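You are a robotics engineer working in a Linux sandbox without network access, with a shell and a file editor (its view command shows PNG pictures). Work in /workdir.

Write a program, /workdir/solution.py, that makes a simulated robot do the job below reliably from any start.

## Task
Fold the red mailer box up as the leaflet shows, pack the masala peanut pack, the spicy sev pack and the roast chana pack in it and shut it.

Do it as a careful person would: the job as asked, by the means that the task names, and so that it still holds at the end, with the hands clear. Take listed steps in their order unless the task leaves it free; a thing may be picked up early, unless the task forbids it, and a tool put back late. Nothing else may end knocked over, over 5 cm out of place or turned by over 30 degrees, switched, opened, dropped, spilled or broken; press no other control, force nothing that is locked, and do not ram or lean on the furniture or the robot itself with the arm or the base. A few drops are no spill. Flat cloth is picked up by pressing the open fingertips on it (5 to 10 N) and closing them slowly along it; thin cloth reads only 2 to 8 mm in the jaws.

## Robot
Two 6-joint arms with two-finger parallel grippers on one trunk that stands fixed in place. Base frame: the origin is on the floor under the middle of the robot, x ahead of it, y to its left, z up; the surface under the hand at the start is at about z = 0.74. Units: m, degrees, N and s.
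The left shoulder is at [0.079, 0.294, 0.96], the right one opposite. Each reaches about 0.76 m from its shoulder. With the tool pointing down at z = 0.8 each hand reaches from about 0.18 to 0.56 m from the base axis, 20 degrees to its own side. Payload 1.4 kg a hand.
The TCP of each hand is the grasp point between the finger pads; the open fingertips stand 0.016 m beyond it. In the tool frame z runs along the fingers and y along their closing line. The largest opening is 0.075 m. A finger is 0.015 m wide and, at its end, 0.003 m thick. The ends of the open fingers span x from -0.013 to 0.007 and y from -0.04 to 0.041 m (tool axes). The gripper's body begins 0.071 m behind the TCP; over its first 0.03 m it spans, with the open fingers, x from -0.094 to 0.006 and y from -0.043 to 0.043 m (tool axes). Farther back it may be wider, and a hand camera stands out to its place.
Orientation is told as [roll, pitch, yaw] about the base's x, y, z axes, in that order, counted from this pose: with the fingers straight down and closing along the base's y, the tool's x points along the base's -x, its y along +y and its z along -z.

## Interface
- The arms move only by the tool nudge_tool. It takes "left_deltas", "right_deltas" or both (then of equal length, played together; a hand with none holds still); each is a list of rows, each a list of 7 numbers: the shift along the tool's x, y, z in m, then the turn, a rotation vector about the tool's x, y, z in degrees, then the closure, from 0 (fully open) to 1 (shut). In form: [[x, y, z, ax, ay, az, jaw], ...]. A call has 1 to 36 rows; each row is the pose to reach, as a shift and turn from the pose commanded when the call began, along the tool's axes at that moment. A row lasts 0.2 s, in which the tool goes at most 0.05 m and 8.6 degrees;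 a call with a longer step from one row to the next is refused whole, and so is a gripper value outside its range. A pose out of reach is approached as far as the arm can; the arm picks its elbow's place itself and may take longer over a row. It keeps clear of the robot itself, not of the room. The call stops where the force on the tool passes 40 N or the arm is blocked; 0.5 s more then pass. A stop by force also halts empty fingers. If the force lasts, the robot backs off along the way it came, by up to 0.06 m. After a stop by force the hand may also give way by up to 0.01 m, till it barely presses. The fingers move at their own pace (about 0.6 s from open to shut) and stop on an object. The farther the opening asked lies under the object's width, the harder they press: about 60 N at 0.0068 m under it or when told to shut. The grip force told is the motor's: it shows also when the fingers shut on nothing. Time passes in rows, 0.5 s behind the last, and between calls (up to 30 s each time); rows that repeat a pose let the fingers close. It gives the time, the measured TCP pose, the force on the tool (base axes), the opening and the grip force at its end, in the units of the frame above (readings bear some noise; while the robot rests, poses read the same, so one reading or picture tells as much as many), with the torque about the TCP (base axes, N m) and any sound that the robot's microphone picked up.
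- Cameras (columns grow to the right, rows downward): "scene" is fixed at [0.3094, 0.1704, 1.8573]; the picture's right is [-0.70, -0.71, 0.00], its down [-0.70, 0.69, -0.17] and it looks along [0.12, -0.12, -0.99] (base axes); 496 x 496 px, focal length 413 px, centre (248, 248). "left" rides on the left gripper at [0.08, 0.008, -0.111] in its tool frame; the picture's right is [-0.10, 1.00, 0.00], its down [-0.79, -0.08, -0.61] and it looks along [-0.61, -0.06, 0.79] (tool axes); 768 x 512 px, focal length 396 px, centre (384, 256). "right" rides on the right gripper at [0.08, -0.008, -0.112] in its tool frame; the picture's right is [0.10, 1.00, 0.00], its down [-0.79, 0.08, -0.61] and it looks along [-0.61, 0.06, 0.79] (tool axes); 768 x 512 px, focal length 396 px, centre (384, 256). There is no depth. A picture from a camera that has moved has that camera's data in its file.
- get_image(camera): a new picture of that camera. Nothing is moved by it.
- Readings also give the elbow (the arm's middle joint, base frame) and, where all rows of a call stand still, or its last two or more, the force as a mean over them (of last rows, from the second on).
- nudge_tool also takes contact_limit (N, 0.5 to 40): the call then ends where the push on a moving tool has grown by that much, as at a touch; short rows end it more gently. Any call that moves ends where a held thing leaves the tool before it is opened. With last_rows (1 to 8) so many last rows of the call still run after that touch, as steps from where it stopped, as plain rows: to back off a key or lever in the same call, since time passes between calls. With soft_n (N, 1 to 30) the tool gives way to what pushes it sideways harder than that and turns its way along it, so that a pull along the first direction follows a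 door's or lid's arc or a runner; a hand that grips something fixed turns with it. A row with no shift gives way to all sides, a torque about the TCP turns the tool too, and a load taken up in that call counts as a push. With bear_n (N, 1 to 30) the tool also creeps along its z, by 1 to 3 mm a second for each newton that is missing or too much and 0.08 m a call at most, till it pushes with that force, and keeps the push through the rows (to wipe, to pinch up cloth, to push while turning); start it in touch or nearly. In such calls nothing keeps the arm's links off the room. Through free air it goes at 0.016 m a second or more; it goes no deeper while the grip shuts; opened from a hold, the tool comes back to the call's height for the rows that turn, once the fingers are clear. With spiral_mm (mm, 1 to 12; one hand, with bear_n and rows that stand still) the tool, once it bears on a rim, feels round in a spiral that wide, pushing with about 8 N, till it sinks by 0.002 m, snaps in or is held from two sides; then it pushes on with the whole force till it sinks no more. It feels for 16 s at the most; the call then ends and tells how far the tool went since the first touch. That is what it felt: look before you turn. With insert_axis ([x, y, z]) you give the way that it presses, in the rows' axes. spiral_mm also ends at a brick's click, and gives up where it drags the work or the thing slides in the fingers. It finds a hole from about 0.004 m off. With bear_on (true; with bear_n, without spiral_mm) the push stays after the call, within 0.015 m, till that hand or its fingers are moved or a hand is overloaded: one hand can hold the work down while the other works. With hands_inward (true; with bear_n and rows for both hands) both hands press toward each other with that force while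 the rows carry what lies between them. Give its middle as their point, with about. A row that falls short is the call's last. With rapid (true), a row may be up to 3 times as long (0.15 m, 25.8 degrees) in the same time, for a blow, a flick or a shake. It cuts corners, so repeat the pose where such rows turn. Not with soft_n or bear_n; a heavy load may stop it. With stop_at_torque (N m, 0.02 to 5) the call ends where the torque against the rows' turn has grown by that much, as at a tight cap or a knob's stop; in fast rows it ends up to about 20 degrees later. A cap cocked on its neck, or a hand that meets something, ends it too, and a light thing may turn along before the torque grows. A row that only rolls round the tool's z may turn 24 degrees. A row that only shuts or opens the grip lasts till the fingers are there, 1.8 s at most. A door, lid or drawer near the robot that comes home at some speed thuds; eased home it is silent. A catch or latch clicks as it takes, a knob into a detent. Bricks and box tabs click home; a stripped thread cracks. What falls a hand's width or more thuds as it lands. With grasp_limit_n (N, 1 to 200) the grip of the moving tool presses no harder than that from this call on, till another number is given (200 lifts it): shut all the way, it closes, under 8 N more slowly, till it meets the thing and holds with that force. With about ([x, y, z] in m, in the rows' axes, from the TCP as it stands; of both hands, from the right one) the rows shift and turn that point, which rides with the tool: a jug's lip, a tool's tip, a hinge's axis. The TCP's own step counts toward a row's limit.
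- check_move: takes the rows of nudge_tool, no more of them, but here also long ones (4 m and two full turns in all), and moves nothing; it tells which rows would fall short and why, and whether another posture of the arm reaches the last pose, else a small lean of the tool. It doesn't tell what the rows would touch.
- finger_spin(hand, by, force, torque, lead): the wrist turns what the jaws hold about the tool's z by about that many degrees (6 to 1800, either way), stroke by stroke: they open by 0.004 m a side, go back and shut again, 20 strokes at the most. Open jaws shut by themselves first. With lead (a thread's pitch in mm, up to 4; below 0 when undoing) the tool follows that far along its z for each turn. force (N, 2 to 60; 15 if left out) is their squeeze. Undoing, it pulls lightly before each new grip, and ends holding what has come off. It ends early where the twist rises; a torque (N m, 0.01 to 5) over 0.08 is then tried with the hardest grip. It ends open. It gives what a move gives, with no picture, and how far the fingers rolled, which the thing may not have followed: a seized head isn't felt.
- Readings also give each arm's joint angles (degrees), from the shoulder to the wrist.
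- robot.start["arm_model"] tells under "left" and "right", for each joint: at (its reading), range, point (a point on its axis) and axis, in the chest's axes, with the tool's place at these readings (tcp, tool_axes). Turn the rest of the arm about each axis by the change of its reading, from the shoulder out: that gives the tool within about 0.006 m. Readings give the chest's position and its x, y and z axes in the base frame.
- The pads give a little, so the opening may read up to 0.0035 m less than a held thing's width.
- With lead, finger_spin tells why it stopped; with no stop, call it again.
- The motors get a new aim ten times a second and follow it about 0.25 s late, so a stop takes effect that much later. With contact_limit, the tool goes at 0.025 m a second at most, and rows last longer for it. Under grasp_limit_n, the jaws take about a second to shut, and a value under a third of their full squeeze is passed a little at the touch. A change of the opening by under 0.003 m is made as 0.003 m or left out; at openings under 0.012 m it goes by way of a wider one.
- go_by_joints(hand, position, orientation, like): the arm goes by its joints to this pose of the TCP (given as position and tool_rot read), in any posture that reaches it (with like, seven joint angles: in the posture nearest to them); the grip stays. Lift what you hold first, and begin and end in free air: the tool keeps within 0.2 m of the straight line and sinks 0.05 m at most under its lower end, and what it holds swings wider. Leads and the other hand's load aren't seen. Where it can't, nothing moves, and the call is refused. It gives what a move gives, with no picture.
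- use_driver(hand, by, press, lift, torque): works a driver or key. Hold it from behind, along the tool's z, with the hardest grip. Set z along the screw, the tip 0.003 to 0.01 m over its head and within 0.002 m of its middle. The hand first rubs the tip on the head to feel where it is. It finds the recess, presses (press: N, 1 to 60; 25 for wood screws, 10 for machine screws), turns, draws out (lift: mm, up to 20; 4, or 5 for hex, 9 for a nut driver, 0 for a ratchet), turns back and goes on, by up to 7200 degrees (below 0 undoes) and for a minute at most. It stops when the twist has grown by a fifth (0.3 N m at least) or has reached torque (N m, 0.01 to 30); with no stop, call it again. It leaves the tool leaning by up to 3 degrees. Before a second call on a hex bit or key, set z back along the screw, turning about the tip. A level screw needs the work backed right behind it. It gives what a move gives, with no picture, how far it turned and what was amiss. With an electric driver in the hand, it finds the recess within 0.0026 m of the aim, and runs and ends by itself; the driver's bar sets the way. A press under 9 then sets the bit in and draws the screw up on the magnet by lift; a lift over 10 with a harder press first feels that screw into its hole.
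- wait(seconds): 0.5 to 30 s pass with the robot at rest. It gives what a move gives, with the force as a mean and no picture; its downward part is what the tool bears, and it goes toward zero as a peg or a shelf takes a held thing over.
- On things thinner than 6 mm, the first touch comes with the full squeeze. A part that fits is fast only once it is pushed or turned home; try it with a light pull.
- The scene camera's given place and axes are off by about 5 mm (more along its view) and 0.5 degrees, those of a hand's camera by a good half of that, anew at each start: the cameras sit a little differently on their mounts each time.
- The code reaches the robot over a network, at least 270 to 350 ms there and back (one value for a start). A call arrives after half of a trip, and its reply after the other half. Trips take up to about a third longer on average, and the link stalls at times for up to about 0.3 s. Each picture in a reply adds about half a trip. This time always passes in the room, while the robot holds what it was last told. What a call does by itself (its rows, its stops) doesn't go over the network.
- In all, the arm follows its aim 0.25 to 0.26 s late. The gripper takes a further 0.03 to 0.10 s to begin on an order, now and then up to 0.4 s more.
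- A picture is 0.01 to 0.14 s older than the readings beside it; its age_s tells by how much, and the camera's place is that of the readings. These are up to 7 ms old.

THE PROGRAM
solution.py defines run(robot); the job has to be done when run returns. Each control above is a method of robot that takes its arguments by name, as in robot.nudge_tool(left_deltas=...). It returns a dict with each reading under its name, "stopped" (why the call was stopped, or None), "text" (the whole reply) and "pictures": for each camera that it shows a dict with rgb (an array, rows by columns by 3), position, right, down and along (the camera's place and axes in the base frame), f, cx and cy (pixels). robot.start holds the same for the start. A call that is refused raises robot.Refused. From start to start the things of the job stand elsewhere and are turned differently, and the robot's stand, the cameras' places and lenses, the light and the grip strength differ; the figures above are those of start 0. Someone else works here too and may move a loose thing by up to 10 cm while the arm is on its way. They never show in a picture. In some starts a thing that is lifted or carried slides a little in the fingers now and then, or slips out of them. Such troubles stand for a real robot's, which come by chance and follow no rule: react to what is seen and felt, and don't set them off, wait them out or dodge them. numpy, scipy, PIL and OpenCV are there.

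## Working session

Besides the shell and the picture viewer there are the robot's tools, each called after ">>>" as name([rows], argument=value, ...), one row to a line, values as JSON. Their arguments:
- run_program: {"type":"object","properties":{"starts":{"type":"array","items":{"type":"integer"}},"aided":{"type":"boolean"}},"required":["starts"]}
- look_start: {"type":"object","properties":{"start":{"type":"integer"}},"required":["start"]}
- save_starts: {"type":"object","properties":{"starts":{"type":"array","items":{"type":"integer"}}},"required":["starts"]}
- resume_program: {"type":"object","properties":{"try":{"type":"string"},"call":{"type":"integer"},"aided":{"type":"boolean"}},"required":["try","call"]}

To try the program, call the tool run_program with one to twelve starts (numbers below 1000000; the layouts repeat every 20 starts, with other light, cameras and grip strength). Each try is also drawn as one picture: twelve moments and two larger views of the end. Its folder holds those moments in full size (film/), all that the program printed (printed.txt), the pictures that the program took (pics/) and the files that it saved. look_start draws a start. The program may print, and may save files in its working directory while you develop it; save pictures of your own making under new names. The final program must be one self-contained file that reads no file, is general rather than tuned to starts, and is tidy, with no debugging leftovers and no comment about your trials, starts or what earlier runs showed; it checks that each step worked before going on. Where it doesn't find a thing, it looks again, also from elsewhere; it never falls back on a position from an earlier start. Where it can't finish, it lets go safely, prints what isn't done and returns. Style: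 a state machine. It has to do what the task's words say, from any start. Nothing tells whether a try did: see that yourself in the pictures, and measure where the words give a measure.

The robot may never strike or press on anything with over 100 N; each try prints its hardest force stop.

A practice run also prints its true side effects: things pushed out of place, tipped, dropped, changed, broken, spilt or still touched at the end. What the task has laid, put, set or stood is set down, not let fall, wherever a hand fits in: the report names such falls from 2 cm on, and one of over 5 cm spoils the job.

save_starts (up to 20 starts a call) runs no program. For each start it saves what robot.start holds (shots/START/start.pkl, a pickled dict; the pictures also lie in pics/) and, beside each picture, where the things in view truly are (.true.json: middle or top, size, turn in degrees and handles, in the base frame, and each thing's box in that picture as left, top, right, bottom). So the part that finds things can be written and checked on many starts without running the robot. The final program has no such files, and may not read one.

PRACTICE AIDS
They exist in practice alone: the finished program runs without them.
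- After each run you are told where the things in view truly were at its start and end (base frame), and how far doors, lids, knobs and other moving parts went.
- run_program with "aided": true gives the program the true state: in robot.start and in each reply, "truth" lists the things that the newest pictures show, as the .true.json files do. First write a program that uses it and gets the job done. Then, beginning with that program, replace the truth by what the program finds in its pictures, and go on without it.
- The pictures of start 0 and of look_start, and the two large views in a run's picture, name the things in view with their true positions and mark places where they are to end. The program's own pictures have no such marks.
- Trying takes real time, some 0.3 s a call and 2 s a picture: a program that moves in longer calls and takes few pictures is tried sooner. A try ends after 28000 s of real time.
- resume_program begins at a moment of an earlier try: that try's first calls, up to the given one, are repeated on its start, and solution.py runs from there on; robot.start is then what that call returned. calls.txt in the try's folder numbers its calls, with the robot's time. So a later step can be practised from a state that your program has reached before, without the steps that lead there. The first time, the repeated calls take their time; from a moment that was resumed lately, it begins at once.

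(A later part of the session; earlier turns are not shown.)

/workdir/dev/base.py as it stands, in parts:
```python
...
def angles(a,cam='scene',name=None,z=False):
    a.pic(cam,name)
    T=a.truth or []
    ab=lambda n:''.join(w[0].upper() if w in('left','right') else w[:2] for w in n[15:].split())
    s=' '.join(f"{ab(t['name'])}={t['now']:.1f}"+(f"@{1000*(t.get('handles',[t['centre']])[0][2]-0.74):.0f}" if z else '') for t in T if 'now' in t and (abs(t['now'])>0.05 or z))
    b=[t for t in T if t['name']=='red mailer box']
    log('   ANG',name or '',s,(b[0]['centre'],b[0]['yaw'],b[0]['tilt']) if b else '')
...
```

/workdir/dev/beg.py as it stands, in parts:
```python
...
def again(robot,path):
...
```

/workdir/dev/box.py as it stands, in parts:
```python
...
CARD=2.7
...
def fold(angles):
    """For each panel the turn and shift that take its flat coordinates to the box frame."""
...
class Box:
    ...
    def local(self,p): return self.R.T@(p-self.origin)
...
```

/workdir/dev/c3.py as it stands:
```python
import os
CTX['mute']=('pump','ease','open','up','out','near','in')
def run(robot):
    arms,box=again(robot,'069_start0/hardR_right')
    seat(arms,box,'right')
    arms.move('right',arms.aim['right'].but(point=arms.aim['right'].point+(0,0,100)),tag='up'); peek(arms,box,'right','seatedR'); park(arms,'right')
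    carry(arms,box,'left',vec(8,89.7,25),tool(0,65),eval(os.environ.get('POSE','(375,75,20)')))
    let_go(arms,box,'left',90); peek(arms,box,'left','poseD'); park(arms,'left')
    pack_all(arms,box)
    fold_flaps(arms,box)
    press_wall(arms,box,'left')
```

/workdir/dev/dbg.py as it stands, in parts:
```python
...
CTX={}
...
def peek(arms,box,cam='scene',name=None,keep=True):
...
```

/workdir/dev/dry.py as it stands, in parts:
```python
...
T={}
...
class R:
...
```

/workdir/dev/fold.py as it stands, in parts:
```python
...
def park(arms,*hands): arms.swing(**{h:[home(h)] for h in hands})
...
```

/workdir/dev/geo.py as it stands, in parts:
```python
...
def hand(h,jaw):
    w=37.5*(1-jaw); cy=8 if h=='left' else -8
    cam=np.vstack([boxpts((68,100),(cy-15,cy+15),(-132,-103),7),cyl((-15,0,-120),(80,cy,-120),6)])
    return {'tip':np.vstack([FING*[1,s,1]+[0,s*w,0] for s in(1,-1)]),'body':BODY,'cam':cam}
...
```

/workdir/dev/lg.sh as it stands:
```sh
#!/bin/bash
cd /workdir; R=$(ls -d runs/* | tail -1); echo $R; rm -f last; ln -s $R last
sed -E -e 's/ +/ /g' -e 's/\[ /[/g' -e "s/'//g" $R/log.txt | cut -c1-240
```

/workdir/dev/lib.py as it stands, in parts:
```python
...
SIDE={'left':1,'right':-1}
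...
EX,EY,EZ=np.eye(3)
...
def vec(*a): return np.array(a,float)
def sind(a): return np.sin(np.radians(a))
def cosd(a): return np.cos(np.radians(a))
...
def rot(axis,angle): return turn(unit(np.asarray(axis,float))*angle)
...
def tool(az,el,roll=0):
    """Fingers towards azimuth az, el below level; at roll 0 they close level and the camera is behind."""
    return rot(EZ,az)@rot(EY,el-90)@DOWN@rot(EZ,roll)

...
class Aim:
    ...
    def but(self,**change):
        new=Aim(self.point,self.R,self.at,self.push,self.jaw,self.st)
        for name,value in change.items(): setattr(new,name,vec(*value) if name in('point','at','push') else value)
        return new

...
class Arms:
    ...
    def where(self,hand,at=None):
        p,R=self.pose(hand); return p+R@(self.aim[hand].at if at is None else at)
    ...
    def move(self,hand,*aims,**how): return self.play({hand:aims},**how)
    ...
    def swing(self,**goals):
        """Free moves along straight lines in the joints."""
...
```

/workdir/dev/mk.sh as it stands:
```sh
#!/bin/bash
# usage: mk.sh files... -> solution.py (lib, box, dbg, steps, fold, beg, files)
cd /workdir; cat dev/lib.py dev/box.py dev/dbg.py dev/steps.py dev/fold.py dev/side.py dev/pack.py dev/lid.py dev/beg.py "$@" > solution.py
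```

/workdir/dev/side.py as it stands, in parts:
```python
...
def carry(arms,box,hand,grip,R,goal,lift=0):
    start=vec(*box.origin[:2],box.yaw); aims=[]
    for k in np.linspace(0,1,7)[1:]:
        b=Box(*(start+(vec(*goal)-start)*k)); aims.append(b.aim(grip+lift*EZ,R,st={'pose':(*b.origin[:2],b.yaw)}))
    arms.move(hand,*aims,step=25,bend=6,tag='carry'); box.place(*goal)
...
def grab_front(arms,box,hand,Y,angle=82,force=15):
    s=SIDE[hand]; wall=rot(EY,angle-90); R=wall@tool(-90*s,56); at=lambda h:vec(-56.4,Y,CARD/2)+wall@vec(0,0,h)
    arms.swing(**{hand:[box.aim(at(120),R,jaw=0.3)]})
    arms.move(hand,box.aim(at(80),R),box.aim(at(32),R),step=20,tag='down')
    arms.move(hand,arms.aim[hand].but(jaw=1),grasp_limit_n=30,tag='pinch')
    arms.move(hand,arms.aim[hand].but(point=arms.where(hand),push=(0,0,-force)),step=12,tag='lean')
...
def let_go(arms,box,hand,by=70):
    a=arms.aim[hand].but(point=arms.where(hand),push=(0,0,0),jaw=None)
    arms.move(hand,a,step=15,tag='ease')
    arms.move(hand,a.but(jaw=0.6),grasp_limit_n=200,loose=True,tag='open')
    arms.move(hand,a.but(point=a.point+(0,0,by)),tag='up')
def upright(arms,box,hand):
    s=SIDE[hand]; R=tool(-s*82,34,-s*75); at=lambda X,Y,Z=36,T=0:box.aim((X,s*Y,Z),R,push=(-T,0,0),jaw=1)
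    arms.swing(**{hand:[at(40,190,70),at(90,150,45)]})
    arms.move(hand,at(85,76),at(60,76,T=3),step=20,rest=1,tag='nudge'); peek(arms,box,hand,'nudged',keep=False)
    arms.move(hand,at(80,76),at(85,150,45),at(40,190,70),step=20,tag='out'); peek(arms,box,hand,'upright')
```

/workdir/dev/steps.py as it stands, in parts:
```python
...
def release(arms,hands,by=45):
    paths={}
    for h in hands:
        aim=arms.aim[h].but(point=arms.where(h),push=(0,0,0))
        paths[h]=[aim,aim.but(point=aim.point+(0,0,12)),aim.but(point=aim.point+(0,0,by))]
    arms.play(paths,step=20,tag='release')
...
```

```bash
cd /workdir; cat > dev/lid.py <<'E'
def on_panel(box,name,state,point,R,**k):
    """An aim in a panel's flat coordinates; R is as if the panel stood upright."""
    Rp,tp=fold({**box.angles,**state})[name]; push=Rp@vec(*k.pop('push',(0,0,0)))
    return box.aim(Rp@vec(*point)+tp,Rp@rot(EY,90)@R,push=push,st=k.pop('st',state),**k)
def haul(arms,box,hand,goal,force=12):
    a=arms.aim[hand]; carry(arms,box,hand,box.local(arms.where(hand)),box.R.T@a.R,goal)
    arms.move(hand,arms.aim[hand].but(push=(0,0,-force),st=None),step=12,tag='lean')
def fold_tuck(arms,box,hand,top=105):
    s=SIDE[hand]; lid=box.angles['lid']
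    aim=lambda tuck,Y=57,**k:on_panel(box,'tuck',{'tuck':tuck},(258,s*Y,CARD/2),tool(-90*s,0),**k)
    arms.swing(**{hand:[aim(0,175,jaw=0.4)]})
    arms.move(hand,aim(0),step=30,tag='in')
    arms.move(hand,aim(0,jaw=1),grasp_limit_n=30,tag='pinch')
    arms.move(hand,*[aim(t) for t in np.linspace(0,top,15)[1:]],tag='tuck'); peek(arms,box,'scene','tuckmax',keep=False)
    arms.move(hand,*[aim(t) for t in np.linspace(top,58,7)[1:]],tag='tuck')
    arms.move(hand,aim(58,jaw=0.7),grasp_limit_n=200,tag='open')
    arms.move(hand,aim(58,165),step=30,tag='out'); peek(arms,box,hand,'tuck')
def fold_wing(arms,box,hand):
    s=SIDE[hand]; name='wing'+hand[0].upper(); R=tool(-s*88,12)
    def aim(w,gap,T=0,r=42,st=True,jaw=None):
        d=vec(0,s*cosd(w),sind(w)); n=vec(0,-s*sind(w),cosd(w))
        return on_panel(box,'lid',{},vec(184,s*81.6,CARD/2)+r*d-(2+3*max(cosd(w),0))*n,R,at=(0,-np.sign(R[0,1])*gap/2,16),push=T*n,jaw=jaw or 1-gap/75,st={name:w} if st else None)
    arms.swing(**{hand:[aim(-14,0,0,90,False)]})
    arms.move(hand,aim(-28,0,0,46,False),step=25,tag='near')
    arms.move(hand,*[aim(w,gap,2.2) for w,gap in ((0,0),(15,0),(30,0),(45,25),(60,55),(75,70),(90,70))],step=15,tag='wing'); peek(arms,box,hand,name+'90',keep=False)
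    arms.move(hand,*[aim(w,gap,2.2) for w,gap in ((105,58),(120,46),(135,36),(150,26),(165,16))],step=12,loose=True,tag='wing'); peek(arms,box,hand,name+'165',keep=False)
    arms.move(hand,aim(175,6,jaw=0.92),rest=2,loose=True,tag='wing'); peek(arms,box,hand,name+'max',keep=False)
    arms.move(hand,aim(150,35),aim(120,60),aim(90,70),aim(70,70,0,50,False).but(st={name:88}),aim(35,70,0,95,False),step=22,loose=True,tag='out'); peek(arms,box,hand,name)
def fold_flaps(arms,box):
    grab_front(arms,box,'right',-30,89,0); haul(arms,box,'right',POSE_L)
    fold_tuck(arms,box,'left'); fold_wing(arms,box,'left')
    let_go(arms,box,'right',90); park(arms,'right','left')
    grab_front(arms,box,'left',30,89,0); haul(arms,box,'left',POSE_R)
    fold_wing(arms,box,'right'); let_go(arms,box,'left',90); peek(arms,box,'left','flaps'); peek(arms,box,'right','flaps')
POSE_L=(375,70,32); POSE_R=(375,90,-25)
def press_wall(arms,box,hand,force=20):
    s=SIDE[hand]; R=rot(EX,-s*35)@tool(0,75); at=lambda z,F=0,y=90:box.aim((15,s*y,z),R,push=(0,0,-F),jaw=1)
    arms.swing(**{hand:[at(110,0,125)]})
    arms.move(hand,at(80),at(64,1).but(step=4),step=20,tag='down')
    arms.move(hand,arms.aim[hand].but(point=arms.where(hand),push=(0,0,-force)),step=12,tag='press')
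E
sed -i 's/(375,75,20)/(375,70,25)/' dev/c3.py; dev/mk.sh dev/c3.py;  NOTRAY=1 FROM=069_start0/hardR_right.pkl python3 dev/dry.py 0 2>&1 | tail -n +7 | grep -vE " (pump|mid|open|up|ease) |File|\^|~|arms\.|S\.run" | sed -E 's/[lr]\.f[0-9]+-(tuck|front):[0-9]+ ?//g' | grep -E "[-:(]" | cut -c1-170
```

```text
0 swing l.f46-innerL:0 l.f46-outerL:0 l.f50-topL:0 l.f31-fearL:2
0 carry l.f23-bearL:0 l.f35-fearL:0 l.f38-innerL:0 l.f42-outerL:0 l.f50-topL:0
0 swing MARGIN(-1, 'l', array([-31. ,  26.3, 147.1, -83.4,   1. ,  31.6]))
0 tuck MARGIN(-21, 'l', array([   0.5,   37. ,  162.3, -109.2,   32.5,  -73.4]))
0 tuck MARGIN(-17, 'l', array([   0.1,   33.1,  162.2, -105.3,   32.1,  -65.6]))
0 out MARGIN(-4, 'l', array([-28.3,  18.6, 163.3, -91.9,   3.7, -26.4])) CHEST14
0 swing MARGIN(2, 'l', array([-28.2,  19.4, 160.4, -82.4,   4.4, -28.9]))
0 wing l.f38-wingL:0 l.f46-lid:0
0 wing l.f46-wingL:0 l.f50-lid:0 
0 swing l.f23-wingL:5
0 wing r.f38-wingR:0 r.f46-lid:0
0 wing r.f46-wingR:0 r.f50-lid:0 
```

```bash
cd /workdir; python3 - <<'E'
s=open('/workdir/dev/lid.py').read()
s=s.replace("    fold_tuck(arms,box,'left'); fold_wing(arms,box,'left')","    fold_wing(arms,box,'left')").replace("    fold_wing(arms,box,'right'); let_go","    fold_tuck(arms,box,'right'); fold_wing(arms,box,'right'); let_go")
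s=s.replace("POSE_L=(375,70,32); POSE_R=(375,90,-25)","import os\nPOSE_L,POSE_R=eval(os.environ.get('PP','(390,60,32),(385,110,-25)'))")
open('/workdir/dev/lid.py','w').write(s)
E
dev/mk.sh dev/c3.py; for p in "(390,60,32),(385,110,-25)" "(400,50,25),(400,110,-20)" "(380,50,40),(380,130,-30)"; do echo $p; PP=$p NOTRAY=1 FROM=069_start0/hardR_right.pkl python3 dev/dry.py 0 2>&1 | tail -n +9 | grep -vE " (pump|mid|open|up|ease) |File|\^|~|arms\.|S\.run" | sed -E 's/[lr]\.f[0-9]+-(tuck|front|wing.|lid):[0-9]+ ?//g' | grep -E "[-:(]" | cut -c1-170; done
```

```text
(390,60,32),(385,110,-25)
0 swing l.f46-innerL:0 l.f46-outerL:0 l.f50-topL:0 l.f31-fearL:2
0 carry l.f23-bearL:0 l.f35-fearL:0 l.f38-innerL:0 l.f42-outerL:0 l.f50-topL:0
0 tuck r.body-wingR:8 MARGIN(-2, 'r', array([ 33. ,  39. , 141.4, -90.4,  58. , -73.4]))
0 tuck MARGIN(0, 'r', array([ 32.5,  36.7, 141.3, -88. ,  57.5, -65.6]))
0 out MARGIN(0, 'r', array([ 13.2,  21.6, 155.9, -87.5,  38.2, -26.4]))
0 swing MARGIN(4, 'r', array([ 12.6,  22.8, 154.1, -84.4,  37.3, -22.2]))
(400,50,25),(400,110,-20)
0 swing l.f46-innerL:0 l.f46-outerL:0 l.f50-topL:0 l.f31-fearL:2
0 carry l.f23-bearL:0 l.f35-fearL:0 l.f38-innerL:0 l.f42-outerL:0 l.f50-topL:0
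0 tuck r.body-wingR:8 MARGIN(3, 'r', array([ 29.2,  41. , 134.3, -85.3,  49.2, -73.4]))
0 tuck MARGIN(5, 'r', array([ 28.7,  39.1, 134.1, -83.1,  48.7, -65.6]))
(380,50,40),(380,130,-30)
0 swing l.f46-innerL:0 l.f46-outerL:0 l.f50-topL:0 l.f31-fearL:2
0 carry l.f23-bearL:0 l.f35-fearL:0 l.f38-innerL:0 l.f42-outerL:0 l.f50-topL:0
0 carry MARGIN(5, 'l', array([  10.3,   29.2,  116.6,   46. ,   57.9, -113.4]))
0 lean MARGIN(5, 'l', array([  10.3,   29.2,  116.6,   46. ,   57.9, -113.4]))
0 swing MARGIN(2, 'r', array([  9.2,  24.2, 152.1, -86.3,  39.2,  31.6]))
0 tuck r.body-wingR:8 MARGIN(-3, 'r', array([ 39.5,  38.7, 142.7, -91.3,  69.5, -73.4]))
0 tuck MARGIN(-1, 'r', array([ 38.9,  36.3, 142.7, -89. ,  68.9, -65.6]))
0 out MARGIN(-3, 'r', array([ 21.7,  19.2, 161.9, -91. ,  51.7, -26.4]))
0 swing MARGIN(-1, 'r', array([ 20.7,  20.5, 160.4, -88.9,  50.3, -21.4]))
```

```bash
cd /workdir; sed -i "s/(390,60,32),(385,110,-25)/(395,55,28),(405,130,-20)/" dev/lid.py; sed -i "/press_wall/d" dev/c3.py; sed -i "s/'out','near','in')/'out','near','in','down','lean','carry','leave','lift','pinch')/" dev/c3.py; dev/mk.sh dev/c3.py; NOTRAY=1 FROM=069_start0/hardR_right.pkl python3 dev/dry.py 0 2>&1 | tail -n +9 | grep -E "MARG|GAP|CHEST|Trouble"
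```

```text
0 tuck l.f42-front:0 r.f19-tuck:0 r.body-wingR:8 MARGIN(5, 'r', array([ 31.6,  42.2, 130.6, -82.9,  51.6, -73.4]))
```

>>> resume_program(try="069_start0", call=191, aided=true)

```text
start 0: the program ran to its end; ended at 534 s after 98 calls; force stops 0; side effects: none; picture: runs/072_start0/film.png
truly, at the start (base frame, m): red mailer box middle [0.424, 0.196, 0.741], turned -102.0 degrees; masala peanut pack middle [0.352, -0.226, 0.757], turned -77.0 degrees; red mailer box inside top [0.427, 0.195, 0.743], turned -102.0 degrees; spicy sev pack middle [0.426, -0.205, 0.757], turned -74.0 degrees; roast chana pack middle [0.499, -0.184, 0.757], turned -71.0 degrees; red mailer box front wall middle [0.337, 0.214, 0.741], turned to 0.0 degrees (shut 90.0, open 0.0); red mailer box right front ear middle [0.314, 0.101, 0.741], turned to -0.0 degrees (shut 90.0, open 0.0); red mailer box right outer wall middle [0.398, 0.072, 0.741], turned to -0.0 degrees (shut 90.0, open 0.0); red mailer box left front ear middle [0.361, 0.326, 0.741], turned to -0.0 degrees (shut 90.0, open 0.0); red mailer box right wall top middle [0.391, 0.037, 0.741], turned to 0.0 degrees (shut 90.0, open 0.0); red mailer box back wall middle [0.511, 0.178, 0.741], turned to -0.0 degrees (shut 90.0, open 0.0); red mailer box left outer wall middle [0.449, 0.319, 0.741], turned to -0.0 degrees (shut 90.0, open 0.0); red mailer box right back ear middle [0.486, 0.065, 0.741], turned to 0.0 degrees (shut 90.0, open 0.0); red mailer box right inner wall middle [0.384, 0.003, 0.741], turned to 0.0 degrees (shut 90.0, open 0.0); red mailer box left wall top middle [0.456, 0.354, 0.741], turned to 0.0 degrees (shut 90.0, open 0.0); red mailer box left back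 ear middle [0.533, 0.291, 0.741], turned to 0.0 degrees (shut 90.0, open 0.0)
truly, at the end (base frame, m): red mailer box middle [0.4, 0.135, 0.741], turned -109.0 degrees; masala peanut pack middle [0.417, 0.18, 0.752], turned 164.0 degrees; red mailer box inside top [0.404, 0.134, 0.743], turned -109.0 degrees; spicy sev pack middle [0.387, 0.097, 0.752], turned 164.0 degrees; roast chana pack middle [0.406, 0.14, 0.752], turned 164.0 degrees; red mailer box right lid wing middle [0.415, 0.018, 0.861], turned to 0.8 degrees (shut 90.0, open 0.0); red mailer box left wall top middle [0.429, 0.22, 0.807], turned to 85.4 degrees (shut 90.0, open 0.0); red mailer box front wall middle [0.347, 0.153, 0.774], turned to 91.0 degrees (shut 90.0, open 0.0); red mailer box tuck flap middle [0.424, 0.127, 0.933], turned to 49.8 degrees (shut 90.0, open 0.0); red mailer box lid middle [0.449, 0.118, 0.861], turned to 2.7 degrees (shut 90.0, open 0.0); red mailer box left inner wall middle [0.428, 0.217, 0.775], turned to 93.9 degrees (shut 90.0, open 0.0); red mailer box right wall top middle [0.371, 0.049, 0.807], turned to 80.0 degrees (shut 90.0, open 0.0); red mailer box right back ear middle [0.4, 0.04, 0.772], turned to 89.5 degrees (shut 90.0, open 0.0); red mailer box right outer wall middle [0.37, 0.046, 0.774], turned to 89.7 degrees (shut 90.0, open 0.0); red mailer box right inner wall middle [0.372, 0.053, 0.776], turned to 99.3 degrees (shut 90.0, open 0.0); red mailer box back wall middle [0.453, 0.117, 0.774], turned to 90.9 degrees (shut 90.0, open 0.0)
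truly, parts that move: red mailer box front wall turns from 90 (shut) to 0 (open) degrees: 0 at the start, 0 to 91.2 on the way, 91 at the end; red mailer box right front ear turns from 90 (shut) to 0 (open) degrees: -0 at the start, -0 to 89.8 on the way, 89.5 at the end; red mailer box right outer wall turns from 90 (shut) to 0 (open) degrees: -0 at the start, -0 to 90.3 on the way, 89.7 at the end; red mailer box left front ear turns from 90 (shut) to 0 (open) degrees: -0 at the start, -0 to 89.5 on the way, 89.5 at the end; red mailer box right wall top turns from 90 (shut) to 0 (open) degrees: 0 at the start, 0 to 80 on the way, 80 at the end; red mailer box back wall turns from 90 (shut) to 0 (open) degrees: -0 at the start, -0 to 91.2 on the way, 90.9 at the end; red mailer box left outer wall turns from 90 (shut) to 0 (open) degrees: -0 at the start, -0 to 89.9 on the way, 89.6 at the end; red mailer box right back ear turns from 90 (shut) to 0 (open) degrees: 0 at the start, 0 to 89.8 on the way, 89.5 at the end
```

```bash
cd /workdir; dev/lg.sh | sed -E 's/(outer.|inner.|top.|fear.|bear.|front|back): [-0-9.]+,? ?//g' | cut -c1-190
```

```text
runs/072_start0
t360 mid r at[6.5 -93.1 16.5] e[-1.5 -3.4 4.5] F[0.8 0.7 -3.8] w8.7 g36
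 {heard: click, click}
 clicks 2 3
 SEE seatedR #202 {wingR: 0.6, } ([0.378, 0.191, 0.742], 0.0, 0)
 SEE poseD #208 {wingL: -1.4, lid: -29.4, tuck: -1.1, } ([0.375, 0.074, 0.741], 27.0, 0)
t390 reach r at[-154.9 -257. 14.3] e[1.8 -0.1 2.3] F[0.3 0.2 -1.4] w63.9 g0
t393 grip r at[-155.1 -257.8 13.5] e[1.6 -0.9 1.5] F[0.1 0.2 -1.1] w41.8 g8
t401 lower r at[1.3 42.2 15.1] e[-2.7 -3.2 2.4] F[1.3 1.2 -3.8] w41.5 g6
t403 drop r at[1.1 42.3 15. ] e[-2.9 -3.1 2.3] F[1.3 1.2 -3.7] w49.5 g0
 SEE inmas #219 {lid: -29.4, wingL: -1.4, tuck: -1.1, } ([0.377, 0.075, 0.741], 27.0, 0)
t412 reach r at[-82.3 -272.8 15.2] e[1.1 -1.1 3.2] F[0.1 0.4 -1.3] w63.5 g0
t415 grip r at[-83.4 -271.1 13.8] e[0. 0.6 1.8] F[0.2 0. -0.7] w41.7 g8
t423 lower r at[1.4 -44.5 14.7] e[-2.6 0.8 2. ] F[0.9 -0.3 -2.7] w41.6 g8
t424 drop r at[1.3 -44.1 13.8] e[-2.7 1.3 1.1] F[0.7 -0.3 -2.4] w49.6 g0
 SEE inspi #229 {lid: -29.4, wingR: 0.6, } ([0.377, 0.075, 0.741], 27.0, 0)
t433 reach r at[-8.2 -287.2 16. ] e[0.7 -1.1 4. ] F[0.2 0.3 -1.3] w63.6 g0
t435 grip r at[-9.8 -286. 11.4] e[-0.9 0.2 -0.6] F[-0.2 0. 0.4] w42.3 g3
t444 lower r at[4. 1. 23.5] e[0. 1. 16.8] F[3.3 0.8 -8.7] w42.1 g7
t445 drop r at[6.7 2.2 23.5] e[2.7 2.2 16.8] F[2.9 0.6 -8.1] w50.0 g0
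 SEE inroa #239 {lid: -29.4, wingL: -1.4} ([0.376, 0.076, 0.741], 27.0, 0)
t468 wing l at[55.8 82.6 143.3] e[3.5 -1. 1.7] F[-0.4 -1.6 0.4] w70.3 g0
 SEE wingL90 #249 {wingL: 7.4, lid: -10.8, tuck: -1.0, } ([0.39, 0.056, 0.745], 31.0, 4)
t470 wing l at[88.3 42.9 125.2] e[10.7 1.4 -1.7] F[0.1 -0.9 0.1] w15.9 g0
 SEE wingL165 #251 {wingL: 1.5, lid: -21.4, tuck: -1.0, } ([0.39, 0.056, 0.744], 31.0, 2)
t472 wing l at[86.9 41.5 124.9] e[3.2 1.6 1.6] F[-0.6 -1.3 -0.6] w6.0 g0
 SEE wingLmax #253 {lid: -20.6, wingL: 1.5, tuck: -1.0, } ([0.39, 0.056, 0.744], 31.0, 2)
 SEE wingL #255 {wingL: 1.1, lid: -20.4} ([0.39, 0.056, 0.744], 31.0, 2)
t509 tuck r at[54.5 -56.1 167.3] e[-9.4 0.9 -4.3] F[2.3 2.5 0.3] w2.2 g30
 SEE tuckmax #270 {wingR: 0.6, tuck: 101.1, lid: -13.3, } ([0.401, 0.135, 0.741], -18.0, 0)
t512 tuck r at[68.4 -56.9 188.4] e[-5.7 0.1 -2.4] F[0.7 0.3 -0.2] w2.2 g31
 SEE tuck #274 {wingR: 0.6, lid: -19.7} ([0.401, 0.135, 0.741], -18.0, 0)
t522 wing r at[42.6 -81.3 147.6] e[4.7 2.3 8.1] F[-0.6 1.7 -0.7] w69.7 g0
 SEE wingR90 #278 {wingR: 5.6, lid: 13.8, tuck: 51.9, } ([0.4, 0.135, 0.741], -18.0, 0)
t524 wing r at[76.9 -43.1 131.3] e[11.6 -1.5 1.7] F[0.2 0.4 -0.6] w15.8 g0
 SEE wingR165 #280 {wingR: 1.6, lid: 2.8, tuck: 51.8, } ([0.4, 0.135, 0.741], -18.0, 0)
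t526 wing r at[75.5 -40.8 130. ] e[3.5 -0.9 2.8] F[-0.5 0.4 0.1] w5.6 g0
 SEE wingRmax #282 {wingR: 1.9, lid: 3.6, tuck: 51.8, } ([0.4, 0.135, 0.741], -18.0, 0)
 SEE wingR #284 {wingR: 0.8, lid: 2.7, wingL: 1.1} ([0.399, 0.135, 0.741], -19.0, 0)
 SEE flaps #288 {wingR: 0.8, tuck: 49.8, lid: 2.7, wingL: 1.1, } ([0.4, 0.135, 0.741], -19.0, 0)
 SEE flaps #289 {wingR: 0.8, tuck: 49.8, lid: 2.7, wingL: 1.1, } ([0.4, 0.135, 0.741], -19.0, 0)
```

```bash
cd /workdir
python3 - <<'E'
s=open('/workdir/dev/lid.py').read()
a=s.index("def fold_wing"); b=s.index("def fold_flaps")
s=s[:a]+'''def fold_wing(arms,box,hand,top=95):
    s=SIDE[hand]; name='wing'+hand[0].upper(); R=tool(-s*88,12)
    held=lambda w,r=28,**k:on_panel(box,name,{name:w},(184,s*(81.6+r),CARD/2),tool(-90*s,12),**k)
    arms.swing(**{hand:[held(0,95,jaw=0.3)]})
    arms.move(hand,held(0),step=30,tag='in')
    arms.move(hand,held(0,jaw=1),grasp_limit_n=30,tag='pinch')
    arms.move(hand,*[held(w) for w in np.linspace(0,top,14)[1:]],tag='wing'); peek(arms,box,hand,name+'90',keep=False)
    arms.move(hand,*[held(w) for w in np.linspace(top,50,7)[1:]],tag='wing')
    arms.move(hand,held(50,jaw=0.7),grasp_limit_n=200,tag='open')
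    arms.move(hand,held(50,85),step=30,tag='out'); peek(arms,box,hand,name+'50')
    def aim(w,gap,T=0,r=42,st=True):
        d=vec(0,s*cosd(w),sind(w)); n=vec(0,-s*sind(w),cosd(w))
        return on_panel(box,'lid',{},vec(184,s*81.6,CARD/2)+r*d-1.35*n,R,at=(0,-np.sign(R[0,1])*gap/2,16),push=T*n,jaw=1-gap/75,st={name:w} if st else None)
    arms.move(hand,aim(22,50,0,95,False),aim(25,50,0,55,False),step=25,tag='near')
    arms.move(hand,*[aim(w,gap,T) for w,gap,T in ((45,60,0),(60,62,0.5),(75,62,1),(90,58,2),(105,52,2.5),(120,44,2),(135,36,1.5),(150,26,1),(168,12,0))],step=12,rest=2,loose=True,tag='wing'); peek(arms,box,hand,name+'max',keep=False)
    arms.move(hand,aim(150,35),aim(120,60),aim(90,70),aim(70,70,0,50,False).but(st={name:88}),aim(35,70,0,95,False),step=22,loose=True,tag='out'); peek(arms,box,hand,name)
'''+s[b:]
s+='''def on_lid(box,hand,lid,back,Y,R,F=0,**k):
    Rp,tp=fold({**box.angles,'lid':lid})['lid']
    return box.aim(Rp@vec(230.7-back,Y,-1)+tp,R,push=F*Rp[:,2],st={'lid':lid},**k)
def crease_lid(arms,box,hand,Y=0):
    s=SIDE[hand]; first=box.angles['lid']; R=lambda lid:rot(EY,np.interp(lid,(0,70),(12,0)))@tool(-90*s,60)
    start=on_lid(box,hand,first-18,25,Y,R(first),jaw=1).but(st=None)
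    arms.swing(**{hand:[start.but(point=start.point+box.R@vec(0,s*60,90))]})
    arms.move(hand,start,tag='near')
    arms.move(hand,*[on_lid(box,hand,a,25,Y,R(a),2.2) for a in np.linspace(first,80,10)],step=18,tag='lid'); peek(arms,box,hand,'lid80',keep=False)
    arms.move(hand,*[on_lid(box,hand,a,25,Y,R(a)) for a in (60,40,25)],step=25,tag='out')
    arms.move(hand,arms.aim[hand].but(point=arms.aim[hand].point+(0,0,70),st={'lid':35}),tag='out'); peek(arms,box,hand,'lid35')
def tuck_in(arms,box,hand,Y=0):
    s=SIDE[hand]; R=rot(EY,-10)@tool(-90*s,60); rear=np.sign(R[0,1]); lid,tuck=box.angles['lid'],box.angles['tuck']
    def front(lid,tuck,F=0,gap=55,off=0):
        state={'lid':lid,'tuck':tuck}; Rp,tp=fold({**box.angles,**state})['tuck']
        return box.aim(Rp@vec(230.7+42,Y,-1-off)+tp,R,(0,-rear*gap/2,16),F*Rp[:,2],1-gap/75,None if off else state)
    arms.swing(**{hand:[front(lid,tuck,off=45)]})
    arms.move(hand,*[front(np.interp(k,(0,1),(lid,52)),np.interp(k,(0,1),(tuck,112)),0.5+3.5*k) for k in np.linspace(0,1,7)],step=12,tag='fold'); peek(arms,box,hand,'entry',keep=False)
    arms.move(hand,front(58,112,4),front(66,108,4),step=8,tag='enter'); peek(arms,box,hand,'entered',keep=False)
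    back=lambda lid,F,gap=75:on_lid(box,hand,lid,45,Y,R,F,at=(0,rear*gap/2,16),jaw=1-gap/75)
    arms.move(hand,back(72,3.5,65),back(80,4),back(88,6),step=8,tag='shut'); peek(arms,box,hand,'shut',keep=False)
    arms.move(hand,back(90,12),rest=2,step=8,tag='shut'); peek(arms,box,hand,'home',keep=False)
    arms.move(hand,back(88,0),back(70,0).but(st=None),step=8,tag='out')
    arms.move(hand,arms.aim[hand].but(point=arms.aim[hand].point+(0,0,60)),tag='out'); peek(arms,box,hand,'end')
'''
open('/workdir/dev/lid.py','w').write(s)
E
cat > dev/c4.py <<'E'
CTX['mute']=('pump','ease','open','up','out','near','in','down','lean','carry','leave','lift','pinch')
def run(robot):
    arms,box=again(robot,'072_start0/inroa_right')
    fold_flaps(arms,box)
    press_wall(arms,box,'left'); crease_lid(arms,box,'right'); tuck_in(arms,box,'right')
    release(arms,['left']); peek(arms,box,'left','free')
E
dev/mk.sh dev/c4.py; NOTRAY=1 FROM=072_start0/inroa_right.pkl python3 dev/dry.py 0 entry,shut 2>&1 | grep -vE "File|\^|~|arms\.|S\.run" | sed -E 's/[lr]\.f[0-9]+-(front):[0-9]+ ?//g' | grep -E "[-:(]" | cut -c1-170
```

```text
0 pinch l.f31-wingL:0 
0 wing l.f31-wingL:0 
0 wing l.f31-wingL:0 
0 wing l.f46-lid:0 l.f50-tuck:0 l.f46-wingL:0
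0 pinch r.f19-tuck:0
0 tuck r.f19-tuck:0 r.body-wingR:8 MARGIN(5, 'r', array([ 32.1,  42.1, 131.3, -83.4,  52.1, -74.8]))
0 tuck r.f19-tuck:0
0 pinch r.f31-wingR:0
0 wing r.f31-wingR:0
0 wing r.f31-wingR:0
0 wing r.f46-lid:0 r.f42-tuck:0 r.f46-wingR:0
0 out r.f42-tuck:0
Traceback (most recent call last):
solution.Trouble: the right hand cannot reach [499.  32. 951.]
```

```bash
cd /workdir; ls dev runs | head -150
```

```text
dev:
a1.py
a2.py
a3.py
a4.py
a5.py
a6.py
a7.py
b1.py
b2.py
b3.py
base.py
beg.py
box.py
c1.py
c2.py
c3.py
c4.py
crop.py
dbg.py
dry.py
e1.py
e10.py
e12.py
e13.py
e14.py
e15.py
e16.py
e17.py
e18.py
e19.py
e2.py
e20.py
e21.py
e22.py
e3.py
e4.py
e5.py
e6.py
e7.py
e8.py
e9.py
fold.py
geo.py
kin.py
lg.sh
lib.py
lid.py
mk.sh
mont.py
ov.py
pack.py
scan.py
side.py
steps.py
steps_old.py
vis.py

runs:
002_start0
003_start0
004_start0
005_start0
006_start0
007_start0
008_start0
009_start0
010_start0
011_start0
012_start0
013_start0
014_start0
015_start0
016_start0
017_start0
018_start0
019_start0
020_start0
021_start0
022_start0
023_start0
024_start0
025_start0
026_start0
027_start0
028_start0
029_start0
030_start0
031_start0
032_start0
033_start0
034_start0
035_start0
036_start0
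037_start0
038_start0
039_start0
040_start0
041_start0
042_start0
043_start0
044_start0
045_start0
046_start0
047_start0
048_start0
049_start0
050_start0
051_start0
052_start0
053_start0
054_start0
055_start0
056_start0
057_start0
058_start0
059_start0
060_start0
061_start0
062_start0
063_start0
064_start0
065_start0
066_start0
067_start0
068_start0
069_start0
070_start0
071_start0
072_start0
```

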